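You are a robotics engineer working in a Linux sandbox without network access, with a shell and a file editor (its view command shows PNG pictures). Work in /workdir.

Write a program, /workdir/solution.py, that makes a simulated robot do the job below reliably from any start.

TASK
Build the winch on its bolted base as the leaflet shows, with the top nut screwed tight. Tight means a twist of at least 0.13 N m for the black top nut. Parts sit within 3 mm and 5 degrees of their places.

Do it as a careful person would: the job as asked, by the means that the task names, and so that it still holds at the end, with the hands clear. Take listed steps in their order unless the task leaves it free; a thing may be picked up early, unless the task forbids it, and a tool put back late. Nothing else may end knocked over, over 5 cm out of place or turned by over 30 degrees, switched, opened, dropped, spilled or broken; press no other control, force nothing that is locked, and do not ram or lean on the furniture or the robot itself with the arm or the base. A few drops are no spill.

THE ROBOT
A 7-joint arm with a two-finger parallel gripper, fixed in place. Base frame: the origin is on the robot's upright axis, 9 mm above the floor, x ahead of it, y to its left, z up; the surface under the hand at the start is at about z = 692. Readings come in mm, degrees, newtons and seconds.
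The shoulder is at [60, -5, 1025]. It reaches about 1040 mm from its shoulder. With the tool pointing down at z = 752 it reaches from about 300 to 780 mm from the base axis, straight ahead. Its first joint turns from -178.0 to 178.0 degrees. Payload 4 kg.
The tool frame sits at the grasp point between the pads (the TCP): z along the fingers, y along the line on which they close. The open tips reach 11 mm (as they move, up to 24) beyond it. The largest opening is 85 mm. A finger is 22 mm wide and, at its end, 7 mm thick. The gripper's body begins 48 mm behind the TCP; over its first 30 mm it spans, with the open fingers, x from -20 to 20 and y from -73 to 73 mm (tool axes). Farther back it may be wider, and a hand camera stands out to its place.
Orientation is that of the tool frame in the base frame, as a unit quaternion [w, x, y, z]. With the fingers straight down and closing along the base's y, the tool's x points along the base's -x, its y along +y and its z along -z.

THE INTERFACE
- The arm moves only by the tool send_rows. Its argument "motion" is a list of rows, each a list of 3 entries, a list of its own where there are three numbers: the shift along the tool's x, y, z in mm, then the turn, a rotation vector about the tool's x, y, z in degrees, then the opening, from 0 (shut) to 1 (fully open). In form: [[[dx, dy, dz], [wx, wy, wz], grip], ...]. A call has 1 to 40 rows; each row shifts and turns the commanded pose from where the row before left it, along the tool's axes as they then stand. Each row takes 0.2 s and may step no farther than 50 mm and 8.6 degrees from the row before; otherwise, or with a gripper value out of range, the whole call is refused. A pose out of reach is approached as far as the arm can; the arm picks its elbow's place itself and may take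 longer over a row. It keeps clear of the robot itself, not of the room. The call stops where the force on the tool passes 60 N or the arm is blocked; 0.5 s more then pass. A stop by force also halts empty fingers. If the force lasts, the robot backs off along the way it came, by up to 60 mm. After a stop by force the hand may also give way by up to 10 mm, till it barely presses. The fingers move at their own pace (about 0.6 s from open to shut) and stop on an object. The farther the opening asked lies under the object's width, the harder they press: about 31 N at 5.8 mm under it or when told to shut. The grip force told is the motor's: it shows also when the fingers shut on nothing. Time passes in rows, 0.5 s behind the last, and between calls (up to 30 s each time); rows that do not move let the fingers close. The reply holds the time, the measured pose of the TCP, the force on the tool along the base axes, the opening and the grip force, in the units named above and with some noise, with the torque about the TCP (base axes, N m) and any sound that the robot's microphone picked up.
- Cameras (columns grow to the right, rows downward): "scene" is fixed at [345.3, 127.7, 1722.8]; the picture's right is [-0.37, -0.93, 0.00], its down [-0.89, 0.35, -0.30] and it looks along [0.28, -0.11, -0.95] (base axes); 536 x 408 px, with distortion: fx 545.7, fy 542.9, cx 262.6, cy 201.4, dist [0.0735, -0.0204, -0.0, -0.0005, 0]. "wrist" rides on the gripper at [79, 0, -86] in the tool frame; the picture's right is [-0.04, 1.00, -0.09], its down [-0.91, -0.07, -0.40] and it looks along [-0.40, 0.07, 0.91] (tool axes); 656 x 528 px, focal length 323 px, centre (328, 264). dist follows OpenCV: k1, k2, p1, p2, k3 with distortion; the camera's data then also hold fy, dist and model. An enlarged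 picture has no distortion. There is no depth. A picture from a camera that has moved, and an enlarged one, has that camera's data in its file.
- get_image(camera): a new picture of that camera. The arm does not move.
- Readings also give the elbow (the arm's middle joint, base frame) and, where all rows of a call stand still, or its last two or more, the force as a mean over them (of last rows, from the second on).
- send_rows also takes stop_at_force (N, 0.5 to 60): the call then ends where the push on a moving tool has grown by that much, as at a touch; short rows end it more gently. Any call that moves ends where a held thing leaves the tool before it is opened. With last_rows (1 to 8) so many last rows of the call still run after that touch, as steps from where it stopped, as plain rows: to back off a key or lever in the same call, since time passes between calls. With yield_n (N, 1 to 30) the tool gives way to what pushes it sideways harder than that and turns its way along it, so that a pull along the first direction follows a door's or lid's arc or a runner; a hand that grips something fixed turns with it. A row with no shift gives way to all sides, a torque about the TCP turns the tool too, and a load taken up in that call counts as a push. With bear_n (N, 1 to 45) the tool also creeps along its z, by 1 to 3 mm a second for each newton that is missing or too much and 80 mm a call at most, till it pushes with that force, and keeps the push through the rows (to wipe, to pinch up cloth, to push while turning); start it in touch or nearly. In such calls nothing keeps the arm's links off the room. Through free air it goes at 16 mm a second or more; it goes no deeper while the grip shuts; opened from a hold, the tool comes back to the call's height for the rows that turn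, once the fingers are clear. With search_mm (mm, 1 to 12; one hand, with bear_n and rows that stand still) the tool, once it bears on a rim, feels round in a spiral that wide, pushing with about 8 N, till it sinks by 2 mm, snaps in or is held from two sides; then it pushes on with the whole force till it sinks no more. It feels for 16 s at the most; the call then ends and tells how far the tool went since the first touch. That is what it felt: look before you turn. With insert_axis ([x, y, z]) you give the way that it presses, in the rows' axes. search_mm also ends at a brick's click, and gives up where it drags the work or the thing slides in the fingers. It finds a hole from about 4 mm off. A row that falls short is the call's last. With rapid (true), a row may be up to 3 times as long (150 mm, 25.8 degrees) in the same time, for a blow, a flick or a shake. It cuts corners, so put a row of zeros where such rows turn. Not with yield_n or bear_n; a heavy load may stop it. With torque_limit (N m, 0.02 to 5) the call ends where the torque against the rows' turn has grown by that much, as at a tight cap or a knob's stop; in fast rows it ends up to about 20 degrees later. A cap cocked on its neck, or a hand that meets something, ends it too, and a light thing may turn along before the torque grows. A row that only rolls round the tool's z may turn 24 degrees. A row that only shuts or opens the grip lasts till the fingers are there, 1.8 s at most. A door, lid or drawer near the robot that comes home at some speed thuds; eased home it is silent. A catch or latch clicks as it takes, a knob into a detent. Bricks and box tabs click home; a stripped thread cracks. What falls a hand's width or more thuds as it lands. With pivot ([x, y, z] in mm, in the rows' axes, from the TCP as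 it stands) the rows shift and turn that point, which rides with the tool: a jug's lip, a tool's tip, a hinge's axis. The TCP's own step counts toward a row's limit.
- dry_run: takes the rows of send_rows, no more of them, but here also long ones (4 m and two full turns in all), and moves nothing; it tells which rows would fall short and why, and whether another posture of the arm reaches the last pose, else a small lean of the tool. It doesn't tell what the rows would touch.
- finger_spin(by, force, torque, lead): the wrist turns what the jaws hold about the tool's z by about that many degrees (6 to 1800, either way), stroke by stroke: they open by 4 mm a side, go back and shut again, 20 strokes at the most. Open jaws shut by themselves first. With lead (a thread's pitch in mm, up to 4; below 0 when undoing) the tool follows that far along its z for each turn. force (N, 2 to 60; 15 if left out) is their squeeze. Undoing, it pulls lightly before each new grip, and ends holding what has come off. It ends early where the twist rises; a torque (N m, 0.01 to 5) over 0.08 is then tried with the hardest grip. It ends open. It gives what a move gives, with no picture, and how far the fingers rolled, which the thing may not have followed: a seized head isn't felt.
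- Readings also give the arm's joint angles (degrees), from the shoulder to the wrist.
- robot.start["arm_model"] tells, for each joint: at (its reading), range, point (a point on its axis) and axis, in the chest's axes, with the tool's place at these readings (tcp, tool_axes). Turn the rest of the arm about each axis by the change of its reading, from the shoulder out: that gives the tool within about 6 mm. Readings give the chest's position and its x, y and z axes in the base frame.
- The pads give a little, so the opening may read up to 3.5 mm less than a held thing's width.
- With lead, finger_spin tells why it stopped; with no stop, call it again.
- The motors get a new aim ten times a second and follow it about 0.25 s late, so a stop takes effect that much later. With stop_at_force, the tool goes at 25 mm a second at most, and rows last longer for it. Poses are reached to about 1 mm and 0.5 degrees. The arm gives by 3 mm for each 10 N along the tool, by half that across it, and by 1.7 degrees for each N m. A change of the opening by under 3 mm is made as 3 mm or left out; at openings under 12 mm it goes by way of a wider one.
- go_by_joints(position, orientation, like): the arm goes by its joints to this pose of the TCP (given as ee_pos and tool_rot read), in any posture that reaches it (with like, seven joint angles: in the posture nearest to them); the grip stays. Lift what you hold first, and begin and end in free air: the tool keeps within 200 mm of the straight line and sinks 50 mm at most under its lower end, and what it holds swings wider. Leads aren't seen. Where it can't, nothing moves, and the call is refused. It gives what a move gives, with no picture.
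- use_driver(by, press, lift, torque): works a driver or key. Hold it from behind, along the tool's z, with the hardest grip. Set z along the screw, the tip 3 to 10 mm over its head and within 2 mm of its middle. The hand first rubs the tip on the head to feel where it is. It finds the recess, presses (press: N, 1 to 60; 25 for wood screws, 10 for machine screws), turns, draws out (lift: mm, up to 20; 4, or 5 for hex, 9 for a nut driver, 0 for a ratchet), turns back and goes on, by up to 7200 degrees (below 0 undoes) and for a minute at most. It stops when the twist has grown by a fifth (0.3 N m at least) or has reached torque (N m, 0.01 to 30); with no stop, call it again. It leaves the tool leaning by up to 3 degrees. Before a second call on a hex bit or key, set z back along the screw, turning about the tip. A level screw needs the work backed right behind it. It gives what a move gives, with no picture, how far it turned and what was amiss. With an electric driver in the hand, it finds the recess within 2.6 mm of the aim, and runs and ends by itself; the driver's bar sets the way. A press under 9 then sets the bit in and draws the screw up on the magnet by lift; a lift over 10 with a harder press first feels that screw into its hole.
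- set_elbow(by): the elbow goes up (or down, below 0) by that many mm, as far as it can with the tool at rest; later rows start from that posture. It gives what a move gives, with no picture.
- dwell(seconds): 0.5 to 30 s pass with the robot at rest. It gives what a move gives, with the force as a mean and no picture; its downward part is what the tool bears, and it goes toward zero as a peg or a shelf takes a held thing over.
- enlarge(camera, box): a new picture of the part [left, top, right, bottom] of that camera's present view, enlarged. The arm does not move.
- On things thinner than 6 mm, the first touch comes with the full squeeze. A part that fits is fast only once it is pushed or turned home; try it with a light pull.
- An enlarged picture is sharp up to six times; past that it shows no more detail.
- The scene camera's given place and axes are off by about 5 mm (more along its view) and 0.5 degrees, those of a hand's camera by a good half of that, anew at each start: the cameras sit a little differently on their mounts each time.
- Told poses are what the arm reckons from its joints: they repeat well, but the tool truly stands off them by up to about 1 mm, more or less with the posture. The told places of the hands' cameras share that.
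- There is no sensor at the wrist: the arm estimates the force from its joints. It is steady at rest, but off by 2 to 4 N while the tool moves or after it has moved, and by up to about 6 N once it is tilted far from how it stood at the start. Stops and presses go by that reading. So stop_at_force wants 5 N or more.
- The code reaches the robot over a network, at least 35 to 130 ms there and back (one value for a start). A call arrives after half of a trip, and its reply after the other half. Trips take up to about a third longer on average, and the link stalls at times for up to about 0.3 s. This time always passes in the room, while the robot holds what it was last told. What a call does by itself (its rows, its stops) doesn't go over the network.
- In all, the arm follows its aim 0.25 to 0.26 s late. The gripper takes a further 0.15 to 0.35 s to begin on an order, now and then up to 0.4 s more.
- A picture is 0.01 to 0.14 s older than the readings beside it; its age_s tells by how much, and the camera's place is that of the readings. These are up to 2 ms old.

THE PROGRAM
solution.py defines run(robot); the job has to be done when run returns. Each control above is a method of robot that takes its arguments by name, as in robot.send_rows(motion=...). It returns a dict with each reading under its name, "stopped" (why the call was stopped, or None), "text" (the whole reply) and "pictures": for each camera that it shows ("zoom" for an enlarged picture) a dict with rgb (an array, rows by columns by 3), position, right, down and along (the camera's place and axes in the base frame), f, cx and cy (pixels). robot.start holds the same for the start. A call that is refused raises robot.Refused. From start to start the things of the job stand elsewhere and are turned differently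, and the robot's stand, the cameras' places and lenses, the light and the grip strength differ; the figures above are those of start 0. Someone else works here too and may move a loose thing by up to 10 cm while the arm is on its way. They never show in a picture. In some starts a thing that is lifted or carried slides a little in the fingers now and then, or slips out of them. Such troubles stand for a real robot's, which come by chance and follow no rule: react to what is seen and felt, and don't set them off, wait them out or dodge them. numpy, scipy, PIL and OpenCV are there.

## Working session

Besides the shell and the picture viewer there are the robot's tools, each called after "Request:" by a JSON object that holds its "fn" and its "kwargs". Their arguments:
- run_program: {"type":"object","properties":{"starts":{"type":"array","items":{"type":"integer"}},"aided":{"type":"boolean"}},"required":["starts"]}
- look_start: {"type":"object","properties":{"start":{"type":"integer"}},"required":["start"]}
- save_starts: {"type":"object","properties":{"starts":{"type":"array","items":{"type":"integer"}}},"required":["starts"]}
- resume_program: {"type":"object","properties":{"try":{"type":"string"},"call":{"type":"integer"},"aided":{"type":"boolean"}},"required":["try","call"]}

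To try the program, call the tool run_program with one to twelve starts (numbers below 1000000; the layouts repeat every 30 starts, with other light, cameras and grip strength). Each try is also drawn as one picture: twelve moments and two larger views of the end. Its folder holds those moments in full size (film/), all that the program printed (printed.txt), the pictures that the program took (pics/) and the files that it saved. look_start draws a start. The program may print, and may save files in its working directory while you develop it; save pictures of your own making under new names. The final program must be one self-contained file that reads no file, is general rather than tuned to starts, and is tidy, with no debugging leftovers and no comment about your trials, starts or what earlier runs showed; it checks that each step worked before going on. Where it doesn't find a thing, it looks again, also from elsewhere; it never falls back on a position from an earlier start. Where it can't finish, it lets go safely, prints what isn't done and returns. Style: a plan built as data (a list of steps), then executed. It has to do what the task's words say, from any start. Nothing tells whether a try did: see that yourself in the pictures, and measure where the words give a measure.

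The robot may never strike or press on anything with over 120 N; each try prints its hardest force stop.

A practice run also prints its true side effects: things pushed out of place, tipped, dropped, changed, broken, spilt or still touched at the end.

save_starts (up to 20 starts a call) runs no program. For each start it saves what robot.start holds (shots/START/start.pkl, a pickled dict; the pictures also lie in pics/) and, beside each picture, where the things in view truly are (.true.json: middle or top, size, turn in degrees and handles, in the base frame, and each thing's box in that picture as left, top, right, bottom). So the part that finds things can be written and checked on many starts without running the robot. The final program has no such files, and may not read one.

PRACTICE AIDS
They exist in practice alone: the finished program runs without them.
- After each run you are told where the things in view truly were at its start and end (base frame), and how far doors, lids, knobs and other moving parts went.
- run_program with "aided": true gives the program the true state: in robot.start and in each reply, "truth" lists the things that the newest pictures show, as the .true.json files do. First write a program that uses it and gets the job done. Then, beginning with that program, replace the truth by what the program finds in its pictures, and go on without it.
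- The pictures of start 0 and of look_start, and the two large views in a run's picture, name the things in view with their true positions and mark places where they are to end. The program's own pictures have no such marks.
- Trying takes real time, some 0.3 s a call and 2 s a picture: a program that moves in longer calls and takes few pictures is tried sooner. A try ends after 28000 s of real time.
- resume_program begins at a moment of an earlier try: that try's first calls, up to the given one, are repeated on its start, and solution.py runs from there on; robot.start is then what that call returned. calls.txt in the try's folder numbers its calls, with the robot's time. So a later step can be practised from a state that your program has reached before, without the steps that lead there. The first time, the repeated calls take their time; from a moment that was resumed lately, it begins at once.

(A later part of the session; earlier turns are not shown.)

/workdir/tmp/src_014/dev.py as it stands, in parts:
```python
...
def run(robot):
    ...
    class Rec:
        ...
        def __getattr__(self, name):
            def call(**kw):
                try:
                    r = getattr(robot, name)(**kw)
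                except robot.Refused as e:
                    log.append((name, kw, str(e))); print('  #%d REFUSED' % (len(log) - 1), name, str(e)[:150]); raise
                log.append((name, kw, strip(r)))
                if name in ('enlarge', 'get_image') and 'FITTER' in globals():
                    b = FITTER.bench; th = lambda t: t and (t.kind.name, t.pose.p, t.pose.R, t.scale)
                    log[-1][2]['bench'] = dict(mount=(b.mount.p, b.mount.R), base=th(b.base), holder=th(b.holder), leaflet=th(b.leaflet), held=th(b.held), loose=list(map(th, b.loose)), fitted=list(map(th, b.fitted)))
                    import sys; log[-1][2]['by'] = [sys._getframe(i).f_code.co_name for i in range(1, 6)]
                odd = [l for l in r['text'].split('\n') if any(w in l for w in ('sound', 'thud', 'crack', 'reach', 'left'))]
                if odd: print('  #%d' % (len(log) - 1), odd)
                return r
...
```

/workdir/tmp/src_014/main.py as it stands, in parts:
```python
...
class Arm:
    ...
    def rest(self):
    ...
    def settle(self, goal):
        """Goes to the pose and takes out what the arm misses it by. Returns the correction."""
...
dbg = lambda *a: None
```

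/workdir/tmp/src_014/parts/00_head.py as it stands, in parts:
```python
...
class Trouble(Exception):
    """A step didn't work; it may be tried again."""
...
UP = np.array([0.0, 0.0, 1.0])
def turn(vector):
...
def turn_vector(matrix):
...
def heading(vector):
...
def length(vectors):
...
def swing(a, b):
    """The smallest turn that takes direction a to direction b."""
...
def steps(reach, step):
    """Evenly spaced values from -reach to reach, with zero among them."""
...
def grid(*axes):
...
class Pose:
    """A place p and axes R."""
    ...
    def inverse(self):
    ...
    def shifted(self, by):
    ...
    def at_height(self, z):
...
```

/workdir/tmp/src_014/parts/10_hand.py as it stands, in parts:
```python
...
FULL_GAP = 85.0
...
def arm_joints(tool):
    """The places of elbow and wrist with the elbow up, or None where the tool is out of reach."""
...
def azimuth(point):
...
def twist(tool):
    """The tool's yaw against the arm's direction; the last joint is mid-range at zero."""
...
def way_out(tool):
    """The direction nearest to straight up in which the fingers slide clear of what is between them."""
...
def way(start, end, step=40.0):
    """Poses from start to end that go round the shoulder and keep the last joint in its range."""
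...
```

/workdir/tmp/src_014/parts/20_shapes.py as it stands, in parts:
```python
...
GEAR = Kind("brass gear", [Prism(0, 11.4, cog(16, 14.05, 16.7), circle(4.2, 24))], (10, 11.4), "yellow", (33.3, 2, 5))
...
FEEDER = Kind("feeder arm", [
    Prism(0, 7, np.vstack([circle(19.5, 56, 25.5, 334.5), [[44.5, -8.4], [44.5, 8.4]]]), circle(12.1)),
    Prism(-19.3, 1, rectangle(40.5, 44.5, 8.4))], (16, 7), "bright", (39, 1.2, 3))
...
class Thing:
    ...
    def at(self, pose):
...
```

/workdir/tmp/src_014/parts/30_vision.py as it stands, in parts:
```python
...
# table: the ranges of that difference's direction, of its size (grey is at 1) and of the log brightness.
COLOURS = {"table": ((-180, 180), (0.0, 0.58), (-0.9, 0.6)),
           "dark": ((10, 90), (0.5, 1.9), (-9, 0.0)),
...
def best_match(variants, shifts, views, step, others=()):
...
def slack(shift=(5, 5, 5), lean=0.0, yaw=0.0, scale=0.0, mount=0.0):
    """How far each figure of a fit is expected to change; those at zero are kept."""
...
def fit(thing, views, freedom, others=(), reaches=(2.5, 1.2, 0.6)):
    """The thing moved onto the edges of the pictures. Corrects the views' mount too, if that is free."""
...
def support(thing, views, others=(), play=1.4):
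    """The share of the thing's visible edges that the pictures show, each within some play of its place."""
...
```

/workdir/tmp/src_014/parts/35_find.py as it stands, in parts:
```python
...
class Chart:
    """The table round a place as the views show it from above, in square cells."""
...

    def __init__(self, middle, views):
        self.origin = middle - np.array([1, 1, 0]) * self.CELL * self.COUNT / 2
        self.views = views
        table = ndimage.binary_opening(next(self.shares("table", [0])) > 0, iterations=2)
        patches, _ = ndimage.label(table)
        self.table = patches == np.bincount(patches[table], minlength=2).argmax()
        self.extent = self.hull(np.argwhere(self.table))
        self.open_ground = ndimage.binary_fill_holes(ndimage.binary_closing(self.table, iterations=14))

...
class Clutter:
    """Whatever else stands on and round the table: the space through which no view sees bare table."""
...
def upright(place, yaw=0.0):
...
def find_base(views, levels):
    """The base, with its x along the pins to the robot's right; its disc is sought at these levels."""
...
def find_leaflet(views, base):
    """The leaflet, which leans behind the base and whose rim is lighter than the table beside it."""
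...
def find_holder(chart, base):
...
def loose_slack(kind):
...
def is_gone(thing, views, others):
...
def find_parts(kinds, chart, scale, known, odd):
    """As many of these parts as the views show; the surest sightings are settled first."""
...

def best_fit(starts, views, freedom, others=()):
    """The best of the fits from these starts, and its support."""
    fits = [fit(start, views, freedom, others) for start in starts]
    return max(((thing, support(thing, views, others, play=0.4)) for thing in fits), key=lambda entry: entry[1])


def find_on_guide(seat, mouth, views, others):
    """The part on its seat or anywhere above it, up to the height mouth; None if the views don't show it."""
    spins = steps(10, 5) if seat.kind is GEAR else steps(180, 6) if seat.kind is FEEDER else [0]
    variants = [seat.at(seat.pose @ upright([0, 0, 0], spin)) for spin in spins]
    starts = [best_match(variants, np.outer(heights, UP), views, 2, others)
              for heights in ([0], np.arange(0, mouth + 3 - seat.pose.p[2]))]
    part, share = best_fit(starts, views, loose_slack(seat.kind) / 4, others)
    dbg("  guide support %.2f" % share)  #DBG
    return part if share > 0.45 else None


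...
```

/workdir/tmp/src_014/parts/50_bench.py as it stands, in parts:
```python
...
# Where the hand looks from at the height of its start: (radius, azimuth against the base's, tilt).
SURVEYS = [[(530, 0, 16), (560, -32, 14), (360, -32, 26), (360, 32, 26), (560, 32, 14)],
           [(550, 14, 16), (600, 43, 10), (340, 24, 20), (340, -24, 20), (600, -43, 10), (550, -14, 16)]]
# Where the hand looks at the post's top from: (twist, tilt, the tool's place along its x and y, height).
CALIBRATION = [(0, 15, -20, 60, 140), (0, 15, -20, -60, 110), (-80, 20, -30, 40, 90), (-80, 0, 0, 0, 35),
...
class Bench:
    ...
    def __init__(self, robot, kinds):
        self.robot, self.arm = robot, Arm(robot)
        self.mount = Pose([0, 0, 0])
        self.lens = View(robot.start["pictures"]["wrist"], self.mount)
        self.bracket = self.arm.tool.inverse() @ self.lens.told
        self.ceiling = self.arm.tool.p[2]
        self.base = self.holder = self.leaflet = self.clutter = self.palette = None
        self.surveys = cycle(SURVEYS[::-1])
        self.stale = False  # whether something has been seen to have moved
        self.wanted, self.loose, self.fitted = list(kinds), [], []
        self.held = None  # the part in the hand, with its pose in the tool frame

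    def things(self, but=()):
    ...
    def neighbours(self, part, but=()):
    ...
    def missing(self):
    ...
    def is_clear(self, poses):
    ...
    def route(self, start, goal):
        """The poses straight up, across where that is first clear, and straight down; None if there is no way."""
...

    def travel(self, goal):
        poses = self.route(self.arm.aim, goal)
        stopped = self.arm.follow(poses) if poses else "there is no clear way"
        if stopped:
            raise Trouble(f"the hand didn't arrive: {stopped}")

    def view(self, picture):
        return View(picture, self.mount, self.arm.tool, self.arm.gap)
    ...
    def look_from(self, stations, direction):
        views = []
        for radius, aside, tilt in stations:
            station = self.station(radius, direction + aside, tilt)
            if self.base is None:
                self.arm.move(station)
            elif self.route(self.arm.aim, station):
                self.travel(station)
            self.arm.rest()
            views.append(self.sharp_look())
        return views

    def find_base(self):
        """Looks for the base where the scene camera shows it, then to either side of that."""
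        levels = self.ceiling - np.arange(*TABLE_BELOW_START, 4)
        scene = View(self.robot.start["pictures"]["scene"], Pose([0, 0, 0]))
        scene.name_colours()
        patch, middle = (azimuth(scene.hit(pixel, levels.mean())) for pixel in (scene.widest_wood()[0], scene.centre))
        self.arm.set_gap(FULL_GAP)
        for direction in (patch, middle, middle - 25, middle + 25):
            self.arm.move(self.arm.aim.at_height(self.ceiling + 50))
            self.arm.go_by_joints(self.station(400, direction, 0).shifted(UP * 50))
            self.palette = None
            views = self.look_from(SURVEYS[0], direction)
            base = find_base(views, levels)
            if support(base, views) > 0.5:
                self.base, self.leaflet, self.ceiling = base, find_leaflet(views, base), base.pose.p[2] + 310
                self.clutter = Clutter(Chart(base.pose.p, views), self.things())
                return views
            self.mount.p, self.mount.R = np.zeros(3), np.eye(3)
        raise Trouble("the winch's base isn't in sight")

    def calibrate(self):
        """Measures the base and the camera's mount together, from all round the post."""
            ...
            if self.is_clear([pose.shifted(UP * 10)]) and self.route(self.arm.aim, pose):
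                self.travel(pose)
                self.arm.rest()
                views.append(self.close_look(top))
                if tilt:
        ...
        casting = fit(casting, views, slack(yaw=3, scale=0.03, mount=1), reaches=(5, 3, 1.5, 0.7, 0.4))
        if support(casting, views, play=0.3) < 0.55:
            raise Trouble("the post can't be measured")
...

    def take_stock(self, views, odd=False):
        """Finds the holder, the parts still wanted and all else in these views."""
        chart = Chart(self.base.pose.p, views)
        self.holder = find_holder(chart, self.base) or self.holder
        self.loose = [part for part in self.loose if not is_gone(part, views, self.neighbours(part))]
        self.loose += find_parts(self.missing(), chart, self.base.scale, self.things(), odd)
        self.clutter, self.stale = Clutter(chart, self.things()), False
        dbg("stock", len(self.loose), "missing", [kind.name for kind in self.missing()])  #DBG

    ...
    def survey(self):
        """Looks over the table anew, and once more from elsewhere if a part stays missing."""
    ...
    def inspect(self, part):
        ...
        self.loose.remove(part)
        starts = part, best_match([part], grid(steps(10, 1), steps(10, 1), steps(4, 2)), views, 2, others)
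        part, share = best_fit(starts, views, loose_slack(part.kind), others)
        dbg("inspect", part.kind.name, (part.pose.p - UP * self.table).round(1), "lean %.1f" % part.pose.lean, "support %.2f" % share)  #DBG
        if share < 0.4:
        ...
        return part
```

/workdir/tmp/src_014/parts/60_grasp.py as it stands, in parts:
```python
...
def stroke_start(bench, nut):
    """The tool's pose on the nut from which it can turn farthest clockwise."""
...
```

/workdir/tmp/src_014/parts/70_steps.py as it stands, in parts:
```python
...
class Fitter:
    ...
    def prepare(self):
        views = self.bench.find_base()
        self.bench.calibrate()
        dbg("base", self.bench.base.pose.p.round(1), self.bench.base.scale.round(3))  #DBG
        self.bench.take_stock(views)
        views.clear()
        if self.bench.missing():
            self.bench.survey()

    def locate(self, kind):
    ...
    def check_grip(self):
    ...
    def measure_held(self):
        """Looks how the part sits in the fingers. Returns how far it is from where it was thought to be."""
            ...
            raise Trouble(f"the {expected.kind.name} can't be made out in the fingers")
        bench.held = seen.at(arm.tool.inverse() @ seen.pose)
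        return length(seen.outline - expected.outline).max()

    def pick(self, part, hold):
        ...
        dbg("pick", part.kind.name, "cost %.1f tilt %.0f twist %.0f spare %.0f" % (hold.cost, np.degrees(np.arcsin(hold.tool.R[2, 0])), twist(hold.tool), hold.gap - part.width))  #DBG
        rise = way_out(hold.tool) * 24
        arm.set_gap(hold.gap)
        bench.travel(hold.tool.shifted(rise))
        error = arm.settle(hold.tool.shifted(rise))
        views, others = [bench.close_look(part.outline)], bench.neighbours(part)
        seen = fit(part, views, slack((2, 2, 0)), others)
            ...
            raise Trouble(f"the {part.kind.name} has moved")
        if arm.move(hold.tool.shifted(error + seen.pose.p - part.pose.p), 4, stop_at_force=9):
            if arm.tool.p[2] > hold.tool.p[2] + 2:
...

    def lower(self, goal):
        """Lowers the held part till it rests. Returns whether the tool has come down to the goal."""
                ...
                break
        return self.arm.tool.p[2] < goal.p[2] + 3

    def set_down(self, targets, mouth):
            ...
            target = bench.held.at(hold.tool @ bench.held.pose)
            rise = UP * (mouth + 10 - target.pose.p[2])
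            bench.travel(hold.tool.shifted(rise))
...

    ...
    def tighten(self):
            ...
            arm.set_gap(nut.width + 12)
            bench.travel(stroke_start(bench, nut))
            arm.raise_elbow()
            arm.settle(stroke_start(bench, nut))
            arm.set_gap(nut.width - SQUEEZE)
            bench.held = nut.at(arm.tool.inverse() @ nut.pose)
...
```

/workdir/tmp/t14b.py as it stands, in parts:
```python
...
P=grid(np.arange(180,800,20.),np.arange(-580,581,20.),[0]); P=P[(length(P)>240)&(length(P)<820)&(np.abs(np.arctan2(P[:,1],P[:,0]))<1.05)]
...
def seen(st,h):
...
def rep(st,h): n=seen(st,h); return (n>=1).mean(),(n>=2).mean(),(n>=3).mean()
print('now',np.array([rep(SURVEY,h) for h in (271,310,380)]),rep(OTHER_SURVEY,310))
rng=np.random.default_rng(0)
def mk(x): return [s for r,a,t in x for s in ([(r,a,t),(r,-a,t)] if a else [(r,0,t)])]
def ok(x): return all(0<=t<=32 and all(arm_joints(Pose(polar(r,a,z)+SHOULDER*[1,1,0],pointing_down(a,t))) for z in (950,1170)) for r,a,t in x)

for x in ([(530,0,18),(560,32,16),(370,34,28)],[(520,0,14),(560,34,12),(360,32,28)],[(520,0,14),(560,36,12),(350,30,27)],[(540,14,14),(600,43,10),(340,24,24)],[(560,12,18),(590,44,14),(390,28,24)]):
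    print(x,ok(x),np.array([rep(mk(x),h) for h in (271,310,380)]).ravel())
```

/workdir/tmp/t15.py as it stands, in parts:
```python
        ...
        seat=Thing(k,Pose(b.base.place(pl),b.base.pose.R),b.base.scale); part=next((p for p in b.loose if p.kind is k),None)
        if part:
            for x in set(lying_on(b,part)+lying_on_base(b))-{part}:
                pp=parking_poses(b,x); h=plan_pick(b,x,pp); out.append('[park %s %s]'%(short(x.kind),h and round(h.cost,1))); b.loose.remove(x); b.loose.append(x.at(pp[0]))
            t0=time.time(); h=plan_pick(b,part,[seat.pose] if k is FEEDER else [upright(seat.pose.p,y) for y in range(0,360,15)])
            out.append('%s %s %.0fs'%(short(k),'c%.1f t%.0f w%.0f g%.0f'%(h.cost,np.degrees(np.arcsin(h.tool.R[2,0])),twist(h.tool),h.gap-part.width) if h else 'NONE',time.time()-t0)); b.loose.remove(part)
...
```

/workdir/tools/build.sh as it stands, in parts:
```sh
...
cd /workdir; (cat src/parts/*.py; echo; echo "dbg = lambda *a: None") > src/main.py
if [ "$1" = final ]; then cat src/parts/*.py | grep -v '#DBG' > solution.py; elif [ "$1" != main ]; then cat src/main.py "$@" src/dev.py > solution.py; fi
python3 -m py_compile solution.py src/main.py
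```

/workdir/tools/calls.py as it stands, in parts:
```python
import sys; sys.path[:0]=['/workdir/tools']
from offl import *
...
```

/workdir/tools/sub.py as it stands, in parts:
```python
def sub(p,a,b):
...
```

View /workdir/tmp/a.png

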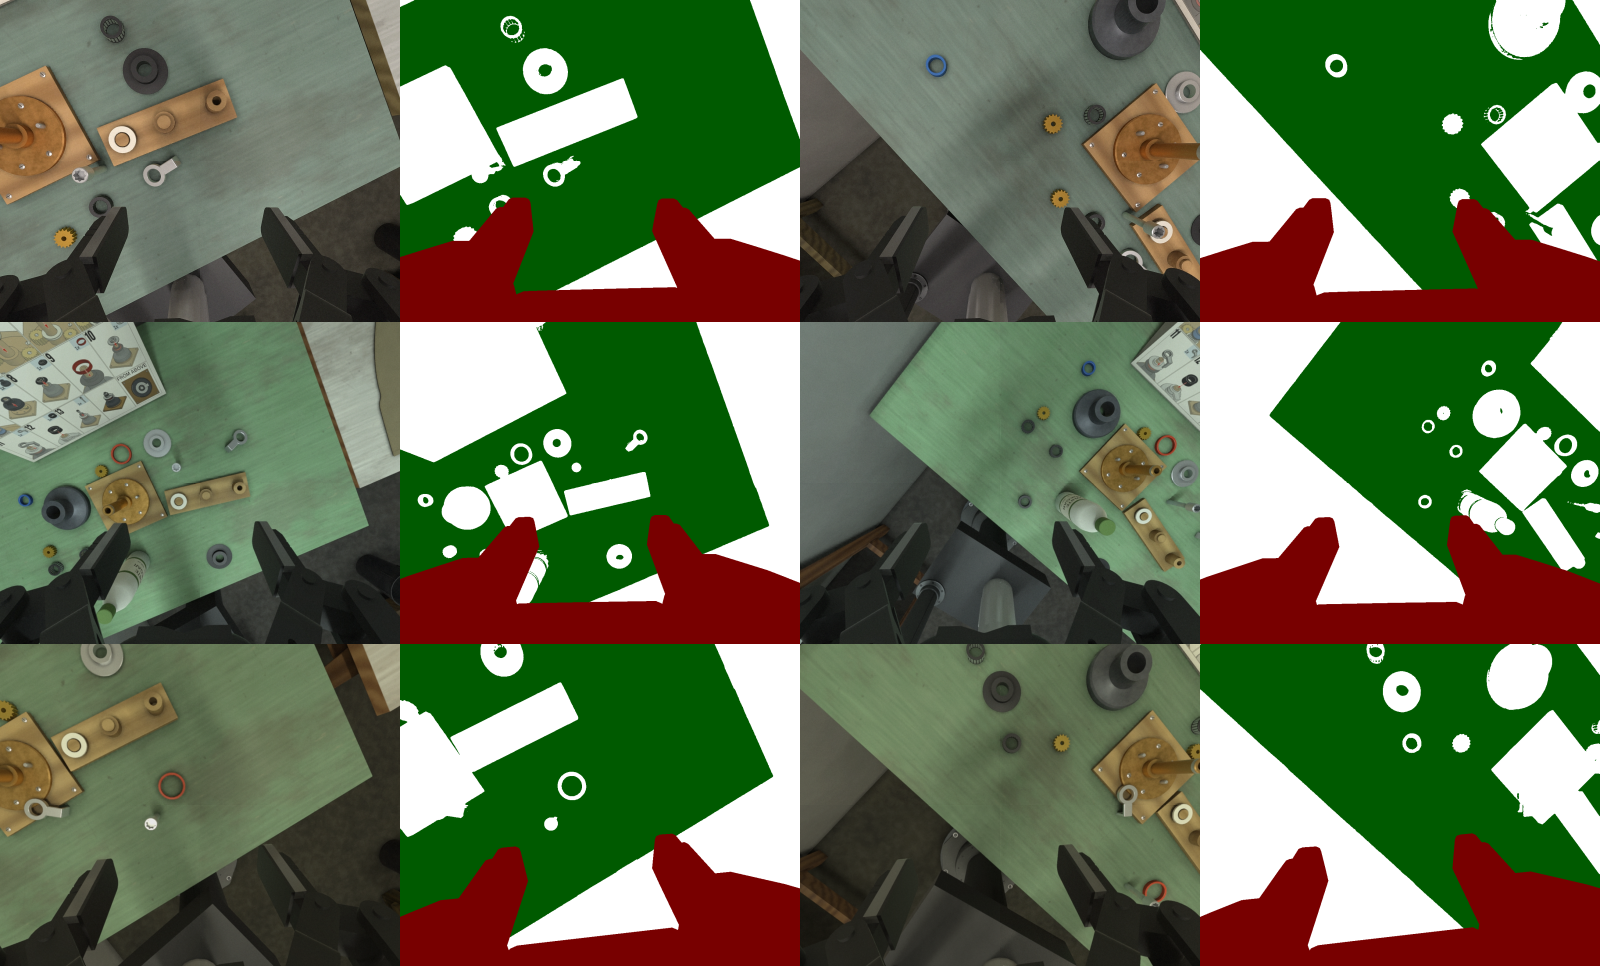

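```bash
cd /workdir && python3 - <<'E'
s=open('tmp/t14.py').read(); s=s[:s.index('for x in ([(530')].replace("print('now'","#")+'''
for x in ([(530,0,16),(560,32,14),(360,32,26)],[(530,0,16),(560,32,14),(360,32,26),(330,0,6)],[(540,0,16),(560,33,14),(360,36,24),(310,0,8)],[(550,14,16),(600,43,10),(340,24,20)],[(550,14,16),(600,43,10),(320,22,10)]):
    print(x,ok(x),np.array([rep(mk(x),h) for h in (271,310,380)]).ravel()*100); n=seen(mk(x),280).min(0); print('   blind',[(int(length(p)),int(heading(p))) for p in P[(n==0)&(length(P)<740)]][::3])
'''
open('tmp/t14b.py','w').write(s)
E
export OMP_NUM_THREADS=1 OPENBLAS_NUM_THREADS=1; timeout 500 python3 tmp/t14b.py
cat > src/parts/40_arm.py <<'E'


# ---------------------------------------------------------------- the arm

class Arm:
    """Moves the tool to poses of the base frame and keeps the newest readings."""

    def __init__(self, robot):
        self.robot = robot
        self.read(robot.start)
        self.opening = min(self.gap, FULL_GAP)

    def read(self, reply):
        w, x, y, z = reply["tool_rot"]
        self.tool = Pose(reply["ee_pos"], Rotation.from_quat([x, y, z, w]).as_matrix())
        self.gap, self.elbow, self.joints = reply["finger_gap"], reply["elbow"], reply["joint angles"]
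        self.force = np.array(reply["contact_force"])  #DBG
        return reply.get("stopped")

    def row(self, step):
        return [step.p.tolist(), turn_vector(step.R).tolist(), self.opening / FULL_GAP]

    def follow(self, poses, **options):
        """Goes through the poses, one row each, and comes to rest. Returns why the move was stopped, if it was."""
        for first in range(0, len(poses), 38):
            leg = [self.tool, *poses[first:first + 38]]
            leg += leg[-1:] * 2
            rows = [self.row(before.inverse() @ after) for before, after in zip(leg, leg[1:])]
            stopped = self.read(self.robot.send_rows(motion=rows, **options))
            miss = leg[-1].inverse() @ self.tool
            if stopped or length(miss.p) > 8 or length(turn_vector(miss.R)) > 3:
                return stopped or "the arm fell short"
        return None

    def move(self, goal, step=40.0, **options):
        return self.follow(way(self.tool, goal, step), **options)

    def sink_to(self, goal, **options):
        """Comes down to the pose in two short legs, so that the joints' friction is taken up in that direction."""
        return self.move(goal.shifted(UP * 2.5), 4, **options) or self.move(goal, 4, **options)

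    def raise_elbow(self):
        joints = arm_joints(self.tool)
        if joints and length(joints[0] - self.elbow) > 60:
            self.read(self.robot.set_elbow(by=200))

    def go_by_joints(self, goal):
        """Goes to the pose in the posture with the elbow up and the wrist unwound."""
        x, y, z, w = Rotation.from_matrix(goal.R).as_quat().tolist()
        like = [azimuth(goal.p), 35, 0, 85, 0, 50, -twist(goal)]
        self.read(self.robot.go_by_joints(position=goal.p.tolist(), orientation=[w, x, y, z], like=like))

    def set_gap(self, gap):
        self.opening = float(np.clip(gap, 0, FULL_GAP))
        self.read(self.robot.send_rows(motion=[self.row(Pose([0, 0, 0]))]))
E
grep -n "aim\|rest()\|settle" src/parts/[5-7]*
```

```text
[(530, 0, 16), (560, 32, 14), (360, 32, 26)] True [98.17 78.38 37.84 99.23 88.17 49.9  99.63 95.64 68.55]
   blind [(349, -59), (284, 50), (332, 57), (377, -57), (344, 54), (394, 59), (372, 53), (260, -4)]
[(530, 0, 16), (560, 32, 14), (360, 32, 26), (330, 0, 6)] True [ 99.43  86.44  53.1  100.    93.64  66.82 100.    99.23  83.58]
   blind [(284, 50)]
[(540, 0, 16), (560, 33, 14), (360, 36, 24), (310, 0, 8)] True [ 99.47  82.94  51.43 100.    91.87  65.56 100.    98.77  83.88]
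   blind []
[(550, 14, 16), (600, 43, 10), (340, 24, 20)] True [ 99.27  85.78  44.14 100.    93.9   60.83 100.    99.17  82.18]
   blind [(300, -53), (300, 53), (280, 0), (300, 0)]
[(550, 14, 16), (600, 43, 10), (320, 22, 10)] True [ 99.57  84.78  38.07  99.97  92.77  54.53 100.    97.9   78.28]
   blind [(493, 58), (538, 58)]
src/parts/50_bench.py:84:        poses = self.route(self.arm.aim, goal)
src/parts/50_bench.py:126:            elif self.route(self.arm.aim, station):
src/parts/50_bench.py:128:            self.arm.rest()
src/parts/50_bench.py:140:            self.arm.move(self.arm.aim.at_height(self.ceiling + 50))
src/parts/50_bench.py:158:            if self.is_clear([pose.shifted(UP * 10)]) and self.route(self.arm.aim, pose):
src/parts/50_bench.py:160:                self.arm.rest()
src/parts/50_bench.py:182:        top = self.arm.aim.at_height(max(self.ceiling, self.arm.aim.p[2]))
src/parts/50_bench.py:183:        self.arm.follow(list(takewhile(arm_joints, way(self.arm.aim, top, 20))))
src/parts/50_bench.py:212:        for pose in sorted(poses, key=lambda pose: length(pose.p - self.arm.aim.p)):
src/parts/50_bench.py:215:            self.arm.rest()
src/parts/70_steps.py:48:        arm.rest()
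src/parts/70_steps.py:63:        error = arm.settle(hold.tool.shifted(rise))
src/parts/70_steps.py:76:        arm.move(arm.aim.shifted(UP * 20), 5)
src/parts/70_steps.py:103:                error = arm.settle(goal.shifted(rise - 5 * UP))
src/parts/70_steps.py:112:        self.arm.move(self.arm.aim.shifted(way_out(self.arm.aim) * 24), 8)
src/parts/70_steps.py:168:            self.arm.move(self.arm.aim.at_height(self.arm.tool.p[2] - 1.5))
src/parts/70_steps.py:177:        start, axis = arm.aim, bench.base.pose.p
src/parts/70_steps.py:194:            arm.settle(stroke_start(bench, nut))
src/parts/70_steps.py:223:                arm.move(arm.aim.at_height(bench.table), 4, stop_at_force=8)
```

```bash
cd /workdir && python3 - <<'E'
import sys,re; sys.path.insert(0,'/workdir/tools')
from sub import sub
for p in ('src/parts/50_bench.py','src/parts/70_steps.py'):
    s=open(p).read(); s=re.sub(r' *(self\.)?arm\.rest\(\)\n','',s).replace('arm.aim','arm.tool'); open(p,'w').write(s)
sub('50',"""SURVEYS = [[(530, 0, 16), (560, -32, 14), (360, -32, 26), (360, 32, 26), (560, 32, 14)],
           [(550, 14, 16), (600, 43, 10), (340, 24, 20), (340, -24, 20), (600, -43, 10), (550, -14, 16)]]
""","""SURVEYS = [[(530, 0, 16), (560, -32, 14), (360, -33, 26), (320, 0, 7), (360, 33, 26), (560, 32, 14)],
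           [(550, 14, 16), (600, 43, 10), (325, 22, 13), (325, -22, 13), (600, -43, 10), (550, -14, 16)]]
""")
sub('50',"self.base, self.leaflet, self.ceiling = base, find_leaflet(views, base), base.pose.p[2] + 310\n                self.clutter = Clutter(Chart(base.pose.p, views), self.things())\n","self.base, self.ceiling = base, base.pose.p[2] + 310\n")
sub('50',"""        self.arm.set_gap(FULL_GAP)
        for direction""","""        self.base, self.loose = None, []
        for direction""")
sub('50',"""        views = []
        for radius, aside, tilt in stations:
            station = self.station(radius, direction + aside, tilt)
            if self.base is None:
                self.arm.move(station)
            elif self.route(self.arm.tool, station):
                self.travel(station)
""","""        views = []
        self.arm.set_gap(FULL_GAP)
        for radius, aside, tilt in stations:
            station = self.station(radius, direction + aside, tilt)
            if self.base is None:
                self.arm.move(station)
            elif self.can_reach(station):
                self.travel(station)
""")
sub('50',"""    def travel(self, goal):
""","""    def can_reach(self, pose):
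        return self.is_clear([pose]) and self.route(self.arm.tool, pose) is not None

    def travel(self, goal):
""")
sub('50',"""            raise Trouble(f"the hand didn't arrive: {stopped}")
""","""            raise Trouble(f"the hand didn't arrive: {stopped}")
        self.arm.raise_elbow()
""")
sub('50',"""            self.travel(pose)
            self.arm.raise_elbow()
""","""            self.travel(pose)
""")
sub('50',"""            if self.is_clear([pose.shifted(UP * 10)]) and self.route(self.arm.tool, pose):
""","""            pose = next(filter(self.can_reach, (pose.shifted(UP * rise) for rise in (0, 10, 50, 90, 130))), None)
            if pose:
""")
sub('50',"if support(casting, views, play=0.3) < 0.55:","if len(views) < 8 or support(casting, views, play=0.3) < 0.55:")
sub('50',"""        chart = Chart(self.base.pose.p, views)
        self.holder = find_holder(chart, self.base) or self.holder
        self.loose = [part for part in self.loose if not is_gone(part, views, self.neighbours(part))]
        self.loose += find_parts(self.missing(), chart, self.base.scale, self.things(), odd)
        self.clutter, self.stale = Clutter(chart, self.things()), False
""","""        chart = Chart(self.base.pose.p, views, self.bare)
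        self.holder = find_holder(chart, self.base) or self.holder
        self.loose = [part for part in self.loose if not is_gone(part, views, self.neighbours(part))]
        self.loose += find_parts(self.missing(), chart, self.base.scale, self.things(), odd)
        self.clutter, self.bare, self.stale = Clutter(chart, self.things()), chart.table, False
""")
sub('50',"        self.stale = False  #","        self.bare = False  # where the last survey has seen bare table\n        self.stale = False  #")
sub('35',"""    def __init__(self, middle, views):
        self.origin = middle - np.array([1, 1, 0]) * self.CELL * self.COUNT / 2
        self.views = views
        table = ndimage.binary_opening(next(self.shares("table", [0])) > 0, iterations=2)
""","""    def __init__(self, middle, views, bare_before=False):
        self.origin = middle - np.array([1, 1, 0]) * self.CELL * self.COUNT / 2
        self.views = views
        bare, seen = (next(self.shares(colour, [0])) > 0 for colour in ("table", "any"))
        table = ndimage.binary_opening(bare | bare_before & ~seen, iterations=2)
""")
sub('30','''COLOURS = {"table"''','''COLOURS = {"any": ((-180, 180), (0.0, 99), (-9, 9)),
           "table"''')
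sub('50','''        starts = part, best_match([part], grid(steps(10, 1), steps(10, 1), steps(4, 2)), views, 2, others)
        part, share = best_fit(starts, views, loose_slack(part.kind), others)
''','''        part = fit_loose(part, views, others)
''')
p='src/parts/50_bench.py'; s=open(p).read(); s=s[:s.index('        dbg("inspect"')]+'''        if part:
            self.loose.insert(0, part)
        return part
'''; open(p,'w').write(s)
p='src/parts/35_find.py'; s=open(p).read(); s=s[:s.index('def best_fit')]+'''def best_fit(plain, odd, views, freedom, others=(), least=0.4):
    """The best fit that keeps the lean of a plain start, unless a free one is clearly better; None if all are poor."""
    kept = [fit(start, views, freedom * (slack((0, 0, 0), lean=1) == 0), others) for start in plain]
    free = [fit(start, views, freedom, others) for start in kept[:1] + odd]
    shares = np.array([support(thing, views, others, play=0.4) for thing in kept + free])
    best = np.argmax(shares + [0.13 * (thing in kept) for thing in kept + free])
    dbg("  fit", (kept + free)[best].kind.name[-12:], shares.round(2), best, (kept + free)[best].pose.p.round(1).tolist(), "lean %.1f" % (kept + free)[best].pose.lean)  #DBG
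    return (kept + free)[best] if shares[best] > least else None


def pivoted(part, spin):
    return part.at(Pose(part.top, spin) @ part.pose.shifted(-part.top))


def fit_loose(part, views, others):
    """The loose part near where it is thought to be; None if the views don't show it."""
    starts = [part, best_match([part], grid(steps(10, 1), steps(10, 1), steps(4, 2)), views, 2, others)]
    level = [pivoted(start, swing(start.pose.R[:, 2], UP)) for start in starts if part.pose.lean < 10]
    return best_fit(level, starts[bool(level):], views, loose_slack(part.kind), others)


def fit_on_guide(seat, mouth, views, others):
    """The part on its seat or anywhere above it, up to the height mouth; None if the views don't show it."""
    spins = steps(10, 5) if seat.kind is GEAR else steps(180, 6) if seat.kind is FEEDER else [0]
    variants = [seat.at(seat.pose @ upright([0, 0, 0], spin)) for spin in spins]
    starts = [best_match(variants, np.outer(heights, UP), views, 2, others)
              for heights in ([0], np.arange(0, mouth + 3 - seat.pose.p[2]))]
    return best_fit(starts, starts[1:], views, loose_slack(seat.kind) / 4, others, least=0.45)


def centred(pose):
    """A part's pose in the tool frame once the pads have squared it between them."""
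    axis = pose.R[:, 2]
    return Pose(pose.p * [1, 0, 1], swing(axis, axis * [1, 0, 1]) @ pose.R)


def fit_held(part, view):
    """The part as it sits in the fingers, where it may have slid or swung; None if the view doesn't show it."""
    slides = grid(steps(10, 0.7), [0], steps(10, 0.7)) @ view.tool.R.T
    swings = [pivoted(part, turn(view.tool.R[:, 1] * angle)) for angle in steps(24, 4)]
    slid, swung = (best_match(variants, slides, [view], 1.5) for variants in ([part], swings))
    return best_fit([part, slid], [swung], [view], loose_slack(part.kind) / 3, least=0.3)
'''; open(p,'w').write(s)
sub('70',"find_on_guide","fit_on_guide")
sub('70','''        views = self.bench.find_base()
        self.bench.calibrate()
        dbg("base", self.bench.base.pose.p.round(1), self.bench.base.scale.round(3))  #DBG
        self.bench.take_stock(views)
        views.clear()
        if self.bench.missing():
            self.bench.survey()
''','''        """Finds everything roughly, calibrates the camera, and then finds everything again more exactly."""
        bench = self.bench
        views = bench.find_base()
        for calibrated in (False, True):
            if calibrated:
                bench.calibrate()
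                dbg("base", bench.base.pose.p.round(1), bench.base.scale.round(3), "yaw %.1f" % bench.base.pose.yaw)  #DBG
            bench.leaflet, bench.loose = find_leaflet(views, bench.base), []
            bench.take_stock(views)
        views.clear()
        if bench.missing():
            bench.survey()
''')
sub('70','''        bench.held = seen.at(arm.tool.inverse() @ seen.pose)
''','''        dbg("  held", ((seen.pose.p - expected.pose.p) @ turn([0, 0, arm.tool.yaw])).round(1), turn_vector(seen.pose.R @ expected.pose.R.T).round(1))  #DBG
        bench.held = seen.at(arm.tool.inverse() @ seen.pose)
''')
sub('70','''        bench.travel(hold.tool.shifted(rise))
        error = arm.settle(hold.tool.shifted(rise))
''','''        bench.travel(hold.tool.shifted(rise + UP * 6))
        arm.sink_to(hold.tool.shifted(rise))
''')
sub('70',"rise = way_out(hold.tool) * 24\n        arm.set_gap","rise = way_out(hold.tool) * 22\n        arm.set_gap")
sub('70',"hold.tool.shifted(error + seen.pose.p - part.pose.p)","hold.tool.shifted(seen.pose.p - part.pose.p)")
sub('70','''        arm.move(arm.tool.shifted(UP * 20), 5)
        self.measure_held()
''','''        arm.move(arm.tool.shifted(UP * 20), 5)
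        self.check_grip()
''')
sub('70',"return self.arm.tool.p[2] < goal.p[2] + 3","return self.arm.tool.p[2] < goal.p[2] + 5")
sub('70',"mouth + 10 - target","mouth + 11 - target")
sub('70','''                error = arm.settle(goal.shifted(rise - 5 * UP))
                if self.lower(goal.shifted(error * [1, 1, 0])):
''','''                arm.sink_to(goal.shifted(rise - 6 * UP))
                if self.lower(goal):
''')
sub('70','''            bench.travel(stroke_start(bench, nut))
            arm.raise_elbow()
            arm.settle(stroke_start(bench, nut))
''','''            start = stroke_start(bench, nut)
            bench.travel(start.shifted(UP * 6))
            arm.sink_to(start)
''')
sub('70',"self.arm.move(self.arm.tool.at_height(self.arm.tool.p[2] - 1.5))","self.arm.move(self.arm.tool.shifted(-1.5 * UP))")
sub('src/dev.py',"if odd: print","if odd and name != 'set_elbow': print")
E
tools/build.sh && echo ok
cat > tools/rep.sh <<'E'
#!/bin/bash
# rep.sh RUN : the notable lines of each try
for d in /workdir/runs/$1_*; do echo "--- $(basename $d)"; grep -v "^  #[0-9]*  \|=== step\| pick \|^ *$" $d/printed.txt | grep -v "stock 13 missing \[\]" | sed 's/  */ /g' | cut -c1-${2:-170}; done
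E
chmod +x tools/rep.sh
```

```text
ok
```

Request:
{"fn": "run_program", "kwargs": {"starts": [1,3,4,5]}}

```text
start 1: the program ran to its end; ended at 811 s after 437 calls; force stops 0; side effects: none; picture: runs/015_start1/film.png
truly, at the start (base frame, mm): brass gear middle [188.0, -331.0, 705.0], turned -159.0 degrees; brass gear middle [357.0, -634.0, 705.0], turned 81.0 degrees; white thrust washer middle [-154.0, -364.0, 720.0], turned 170.0 degrees; roller bearing middle [68.0, -340.0, 707.0], turned 92.0 degrees; roller bearing middle [-183.0, -553.0, 707.0], turned 111.0 degrees; blue spacer middle [-100.0, -500.0, 704.0], turned 8.0 degrees; winch drum middle [146.0, -528.0, 727.0], turned 157.0 degrees; black lower jaw middle [-321.0, -536.0, 706.0], turned -1.0 degrees; red stripper ring middle [289.0, -367.0, 704.0], turned -24.0 degrees; silver upper jaw middle [330.0, -498.0, 705.0], turned 87.0 degrees; feeder arm middle [-112.0, -647.0, 704.0], turned 73.0 degrees; winch spindle middle [-166.0, -596.0, 737.0], turned -73.0 degrees; black top nut middle [275.0, -567.0, 706.0], turned -160.0 degrees; bottle cap middle [466.0, -324.0, 877.0], turned -29.0 degrees; vinegar bottle middle [466.0, -324.0, 791.0], turned -29.0 degrees
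truly, at the end (base frame, mm): winch drum middle [-2.0, -506.0, 748.0], turned 143.0 degrees; black lower jaw middle [-1.0, -506.0, 782.0], turned 29.0 degrees; red stripper ring middle [-1.0, -505.0, 783.0], turned -54.0 degrees; silver upper jaw middle [-1.0, -505.0, 794.0], turned 57.0 degrees; feeder arm middle [-12.0, -504.0, 794.0], turned 176.0 degrees; winch spindle middle [-1.0, -506.0, 793.0], turned -58.0 degrees; black top nut middle [-1.0, -505.0, 814.0], turned -4.0 degrees; winch leaflet middle [-14.0, -773.0, 814.0], turned 176.0 degrees; bottle cap middle [466.0, -324.0, 877.0], turned -29.0 degrees; wooden parts holder middle [-220.0, -345.0, 719.0], turned 164.0 degrees
                                                                                                                                                                                                                                                                                                                                                                                                                                                                                                                                                                                                                                                                                                                                                                                                                                                                                                                                                                                                                                                                                                                                                                                                                                                                                                                                                                                                                                                                                                                                                                                                                                                                                                                                                                 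                                                                                                                                                                                                                                                                                                                                                                                                                                                                                                                                                                                                                                                                                                                                                                                                           
real 659 s, cpu 125 s

start 3: the program ran to its end; ended at 903 s after 499 calls; force stops 0; side effects: none; picture: runs/015_start3/film.png
truly, at the start (base frame, mm): brass gear middle [487.0, 166.0, 852.0], turned -122.0 degrees; brass gear middle [379.0, 56.0, 852.0], turned 27.0 degrees; white thrust washer middle [456.0, -159.0, 868.0], turned -114.0 degrees; roller bearing middle [623.0, -270.0, 854.0], turned 19.0 degrees; roller bearing middle [555.0, 110.0, 854.0], turned 85.0 degrees; blue spacer middle [432.0, 409.0, 851.0], turned -14.0 degrees; winch drum middle [728.0, 181.0, 876.0], turned -21.0 degrees; black lower jaw middle [534.0, -271.0, 853.0], turned -106.0 degrees; red stripper ring middle [721.0, 349.0, 851.0], turned -126.0 degrees; silver upper jaw middle [715.0, -14.0, 852.0], turned -27.0 degrees; feeder arm middle [366.0, -176.0, 851.0], turned -95.0 degrees; winch spindle middle [439.0, -88.0, 887.0], turned -131.0 degrees; black top nut middle [383.0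, -38.0, 853.0], turned 165.0 degrees; wooden parts holder middle [431.0, -245.0, 867.0], turned -106.0 degrees
truly, at the end (base frame, mm): winch drum middle [570.0, -21.0, 898.0], turned -35.0 degrees; black lower jaw middle [569.0, -22.0, 935.0], turned -77.0 degrees; silver upper jaw middle [569.0, -21.0, 948.0], turned -28.0 degrees; feeder arm middle [566.0, -36.0, 948.0], turned -102.0 degrees; winch spindle middle [569.0, -21.0, 948.0], turned -116.0 degrees; black top nut middle [569.0, -21.0, 969.0], turned -148.0 degrees; wooden parts holder middle [431.0, -245.0, 867.0], turned -106.0 degrees; winch leaflet middle [881.0, -109.0, 990.0], turned -102.0 degrees
                                                                                                                                                                                                                                                                                                                                                                                                                                                                                                                                                                                                                                                                                                                                                                                                                                                                                                                                                                                                                                                                                                                                                                                                                                                                                                                                                                                                                                                                                                                                                                                                                                                                                                                                                                                 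                                                                                                                                                                                                                                                                                                                                                                                                                                                                                                                                                                                                                                                                                                                                                                                           
real 696 s, cpu 102 s

start 4: the program ran to its end; ended at 980 s after 596 calls; force stops 0; side effects: none; picture: runs/015_start4/film.png
truly, at the start (base frame, mm): brass gear middle [415.0, 138.0, 706.0], turned 80.0 degrees; brass gear middle [469.0, 13.0, 706.0], turned -78.0 degrees; white thrust washer middle [595.0, -7.0, 721.0], turned 115.0 degrees; roller bearing middle [843.0, 7.0, 708.0], turned -58.0 degrees; roller bearing middle [357.0, 298.0, 708.0], turned -6.0 degrees; blue spacer middle [421.0, 291.0, 705.0], turned 137.0 degrees; winch drum middle [667.0, 322.0, 728.0], turned -63.0 degrees; black lower jaw middle [705.0, -65.0, 707.0], turned -82.0 degrees; red stripper ring middle [734.0, -137.0, 705.0], turned 42.0 degrees; silver upper jaw middle [584.0, 409.0, 706.0], turned 95.0 degrees; feeder arm middle [494.0, -149.0, 705.0], turned -156.0 degrees; winch spindle middle [628.0, -230.0, 738.0], turned -123.0 degrees; black top nut middle [483.0, 192.0, 707.0], turned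 -79.0 degrees
truly, at the end (base frame, mm): roller bearing middle [603.0, 134.0, 766.0], turned -89.0 degrees; winch drum middle [602.0, 134.0, 748.0], turned -63.0 degrees; black lower jaw middle [603.0, 135.0, 781.0], turned -67.0 degrees; silver upper jaw middle [603.0, 135.0, 793.0], turned 65.0 degrees; feeder arm middle [516.0, 301.0, 705.0], turned -141.0 degrees; winch spindle middle [628.0, -230.0, 738.0], turned -123.0 degrees; black top nut middle [483.0, 192.0, 707.0], turned -79.0 degrees; wooden parts holder middle [612.0, -81.0, 720.0], turned -77.0 degrees; winch leaflet middle [863.0, 254.0, 823.0], turned -78.0 degrees
                                                                                                                                                                                                                                                                                                                                                                                                                                                                                                                                                                                                                                                                                                                                                                                                                                                                                                                                                                                                                                                                                                                                                                                                                                                                                                                                                                                                                                                                                                                                                                                                                                                                                                                                                                                                                    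                                                                                                                                                                                                                                                                                                                                                                                                                                                                                                                                                                                                                                                                                                                                                        
real 767 s, cpu 144 s

start 5: the program ran to its end; ended at 921 s after 502 calls; force stops 0; side effects: none; picture: runs/015_start5/film.png
truly, at the start (base frame, mm): brass gear middle [714.0, 302.0, 671.0], turned 7.0 degrees; brass gear middle [648.0, 325.0, 671.0], turned 84.0 degrees; white thrust washer middle [530.0, -149.0, 685.0], turned 84.0 degrees; roller bearing middle [567.0, 216.0, 673.0], turned -112.0 degrees; roller bearing middle [430.0, -38.0, 673.0], turned -95.0 degrees; blue spacer middle [428.0, 184.0, 670.0], turned -122.0 degrees; winch drum middle [741.0, 204.0, 692.0], turned -72.0 degrees; black lower jaw middle [605.0, 392.0, 672.0], turned -105.0 degrees; red stripper ring middle [704.0, -155.0, 670.0], turned 40.0 degrees; silver upper jaw middle [660.0, -293.0, 671.0], turned -72.0 degrees; feeder arm middle [589.0, -48.0, 680.0], turned 137.0 degrees; winch spindle middle [763.0, -270.0, 702.0], turned 102.0 degrees; black top nut middle [773.0, 32.0, 671.0], turned -125.0 degrees; bottle cap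 middle [462.0, 319.0, 844.0], turned 13.0 degrees; vinegar bottle middle [462.0, 319.0, 758.0], turned 13.0 degrees
truly, at the end (base frame, mm): winch drum middle [638.0, 13.0, 711.0], turned -87.0 degrees; black lower jaw middle [637.0, 13.0, 744.0], turned -135.0 degrees; silver upper jaw middle [638.0, 12.0, 756.0], turned -42.0 degrees; feeder arm middle [638.0, -1.0, 756.0], turned -89.0 degrees; winch spindle middle [638.0, 13.0, 755.0], turned 117.0 degrees; black top nut middle [637.0, 12.0, 774.0], turned 91.0 degrees; wooden parts holder middle [546.0, -227.0, 684.0], turned -78.0 degrees; winch leaflet middle [919.0, -36.0, 799.0], turned -95.0 degrees; bottle cap middle [462.0, 319.0, 844.0], turned 13.0 degrees
                                                                                                                                                                                                                                                                                                                                                                                                                                                                                                                                                                                                                                                                                                                                                                                                                                                                                                                                                                                                                                                                                                                                                                                                                                                                                                                                                                                                                                                                                                                                                                                                                                                                                                                          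                                                                                                                                                                                                                                                                                                                                                                                                                                                                                                                                                                                                                                                                                                                                                                                                                                                  
real 715 s, cpu 110 s
```

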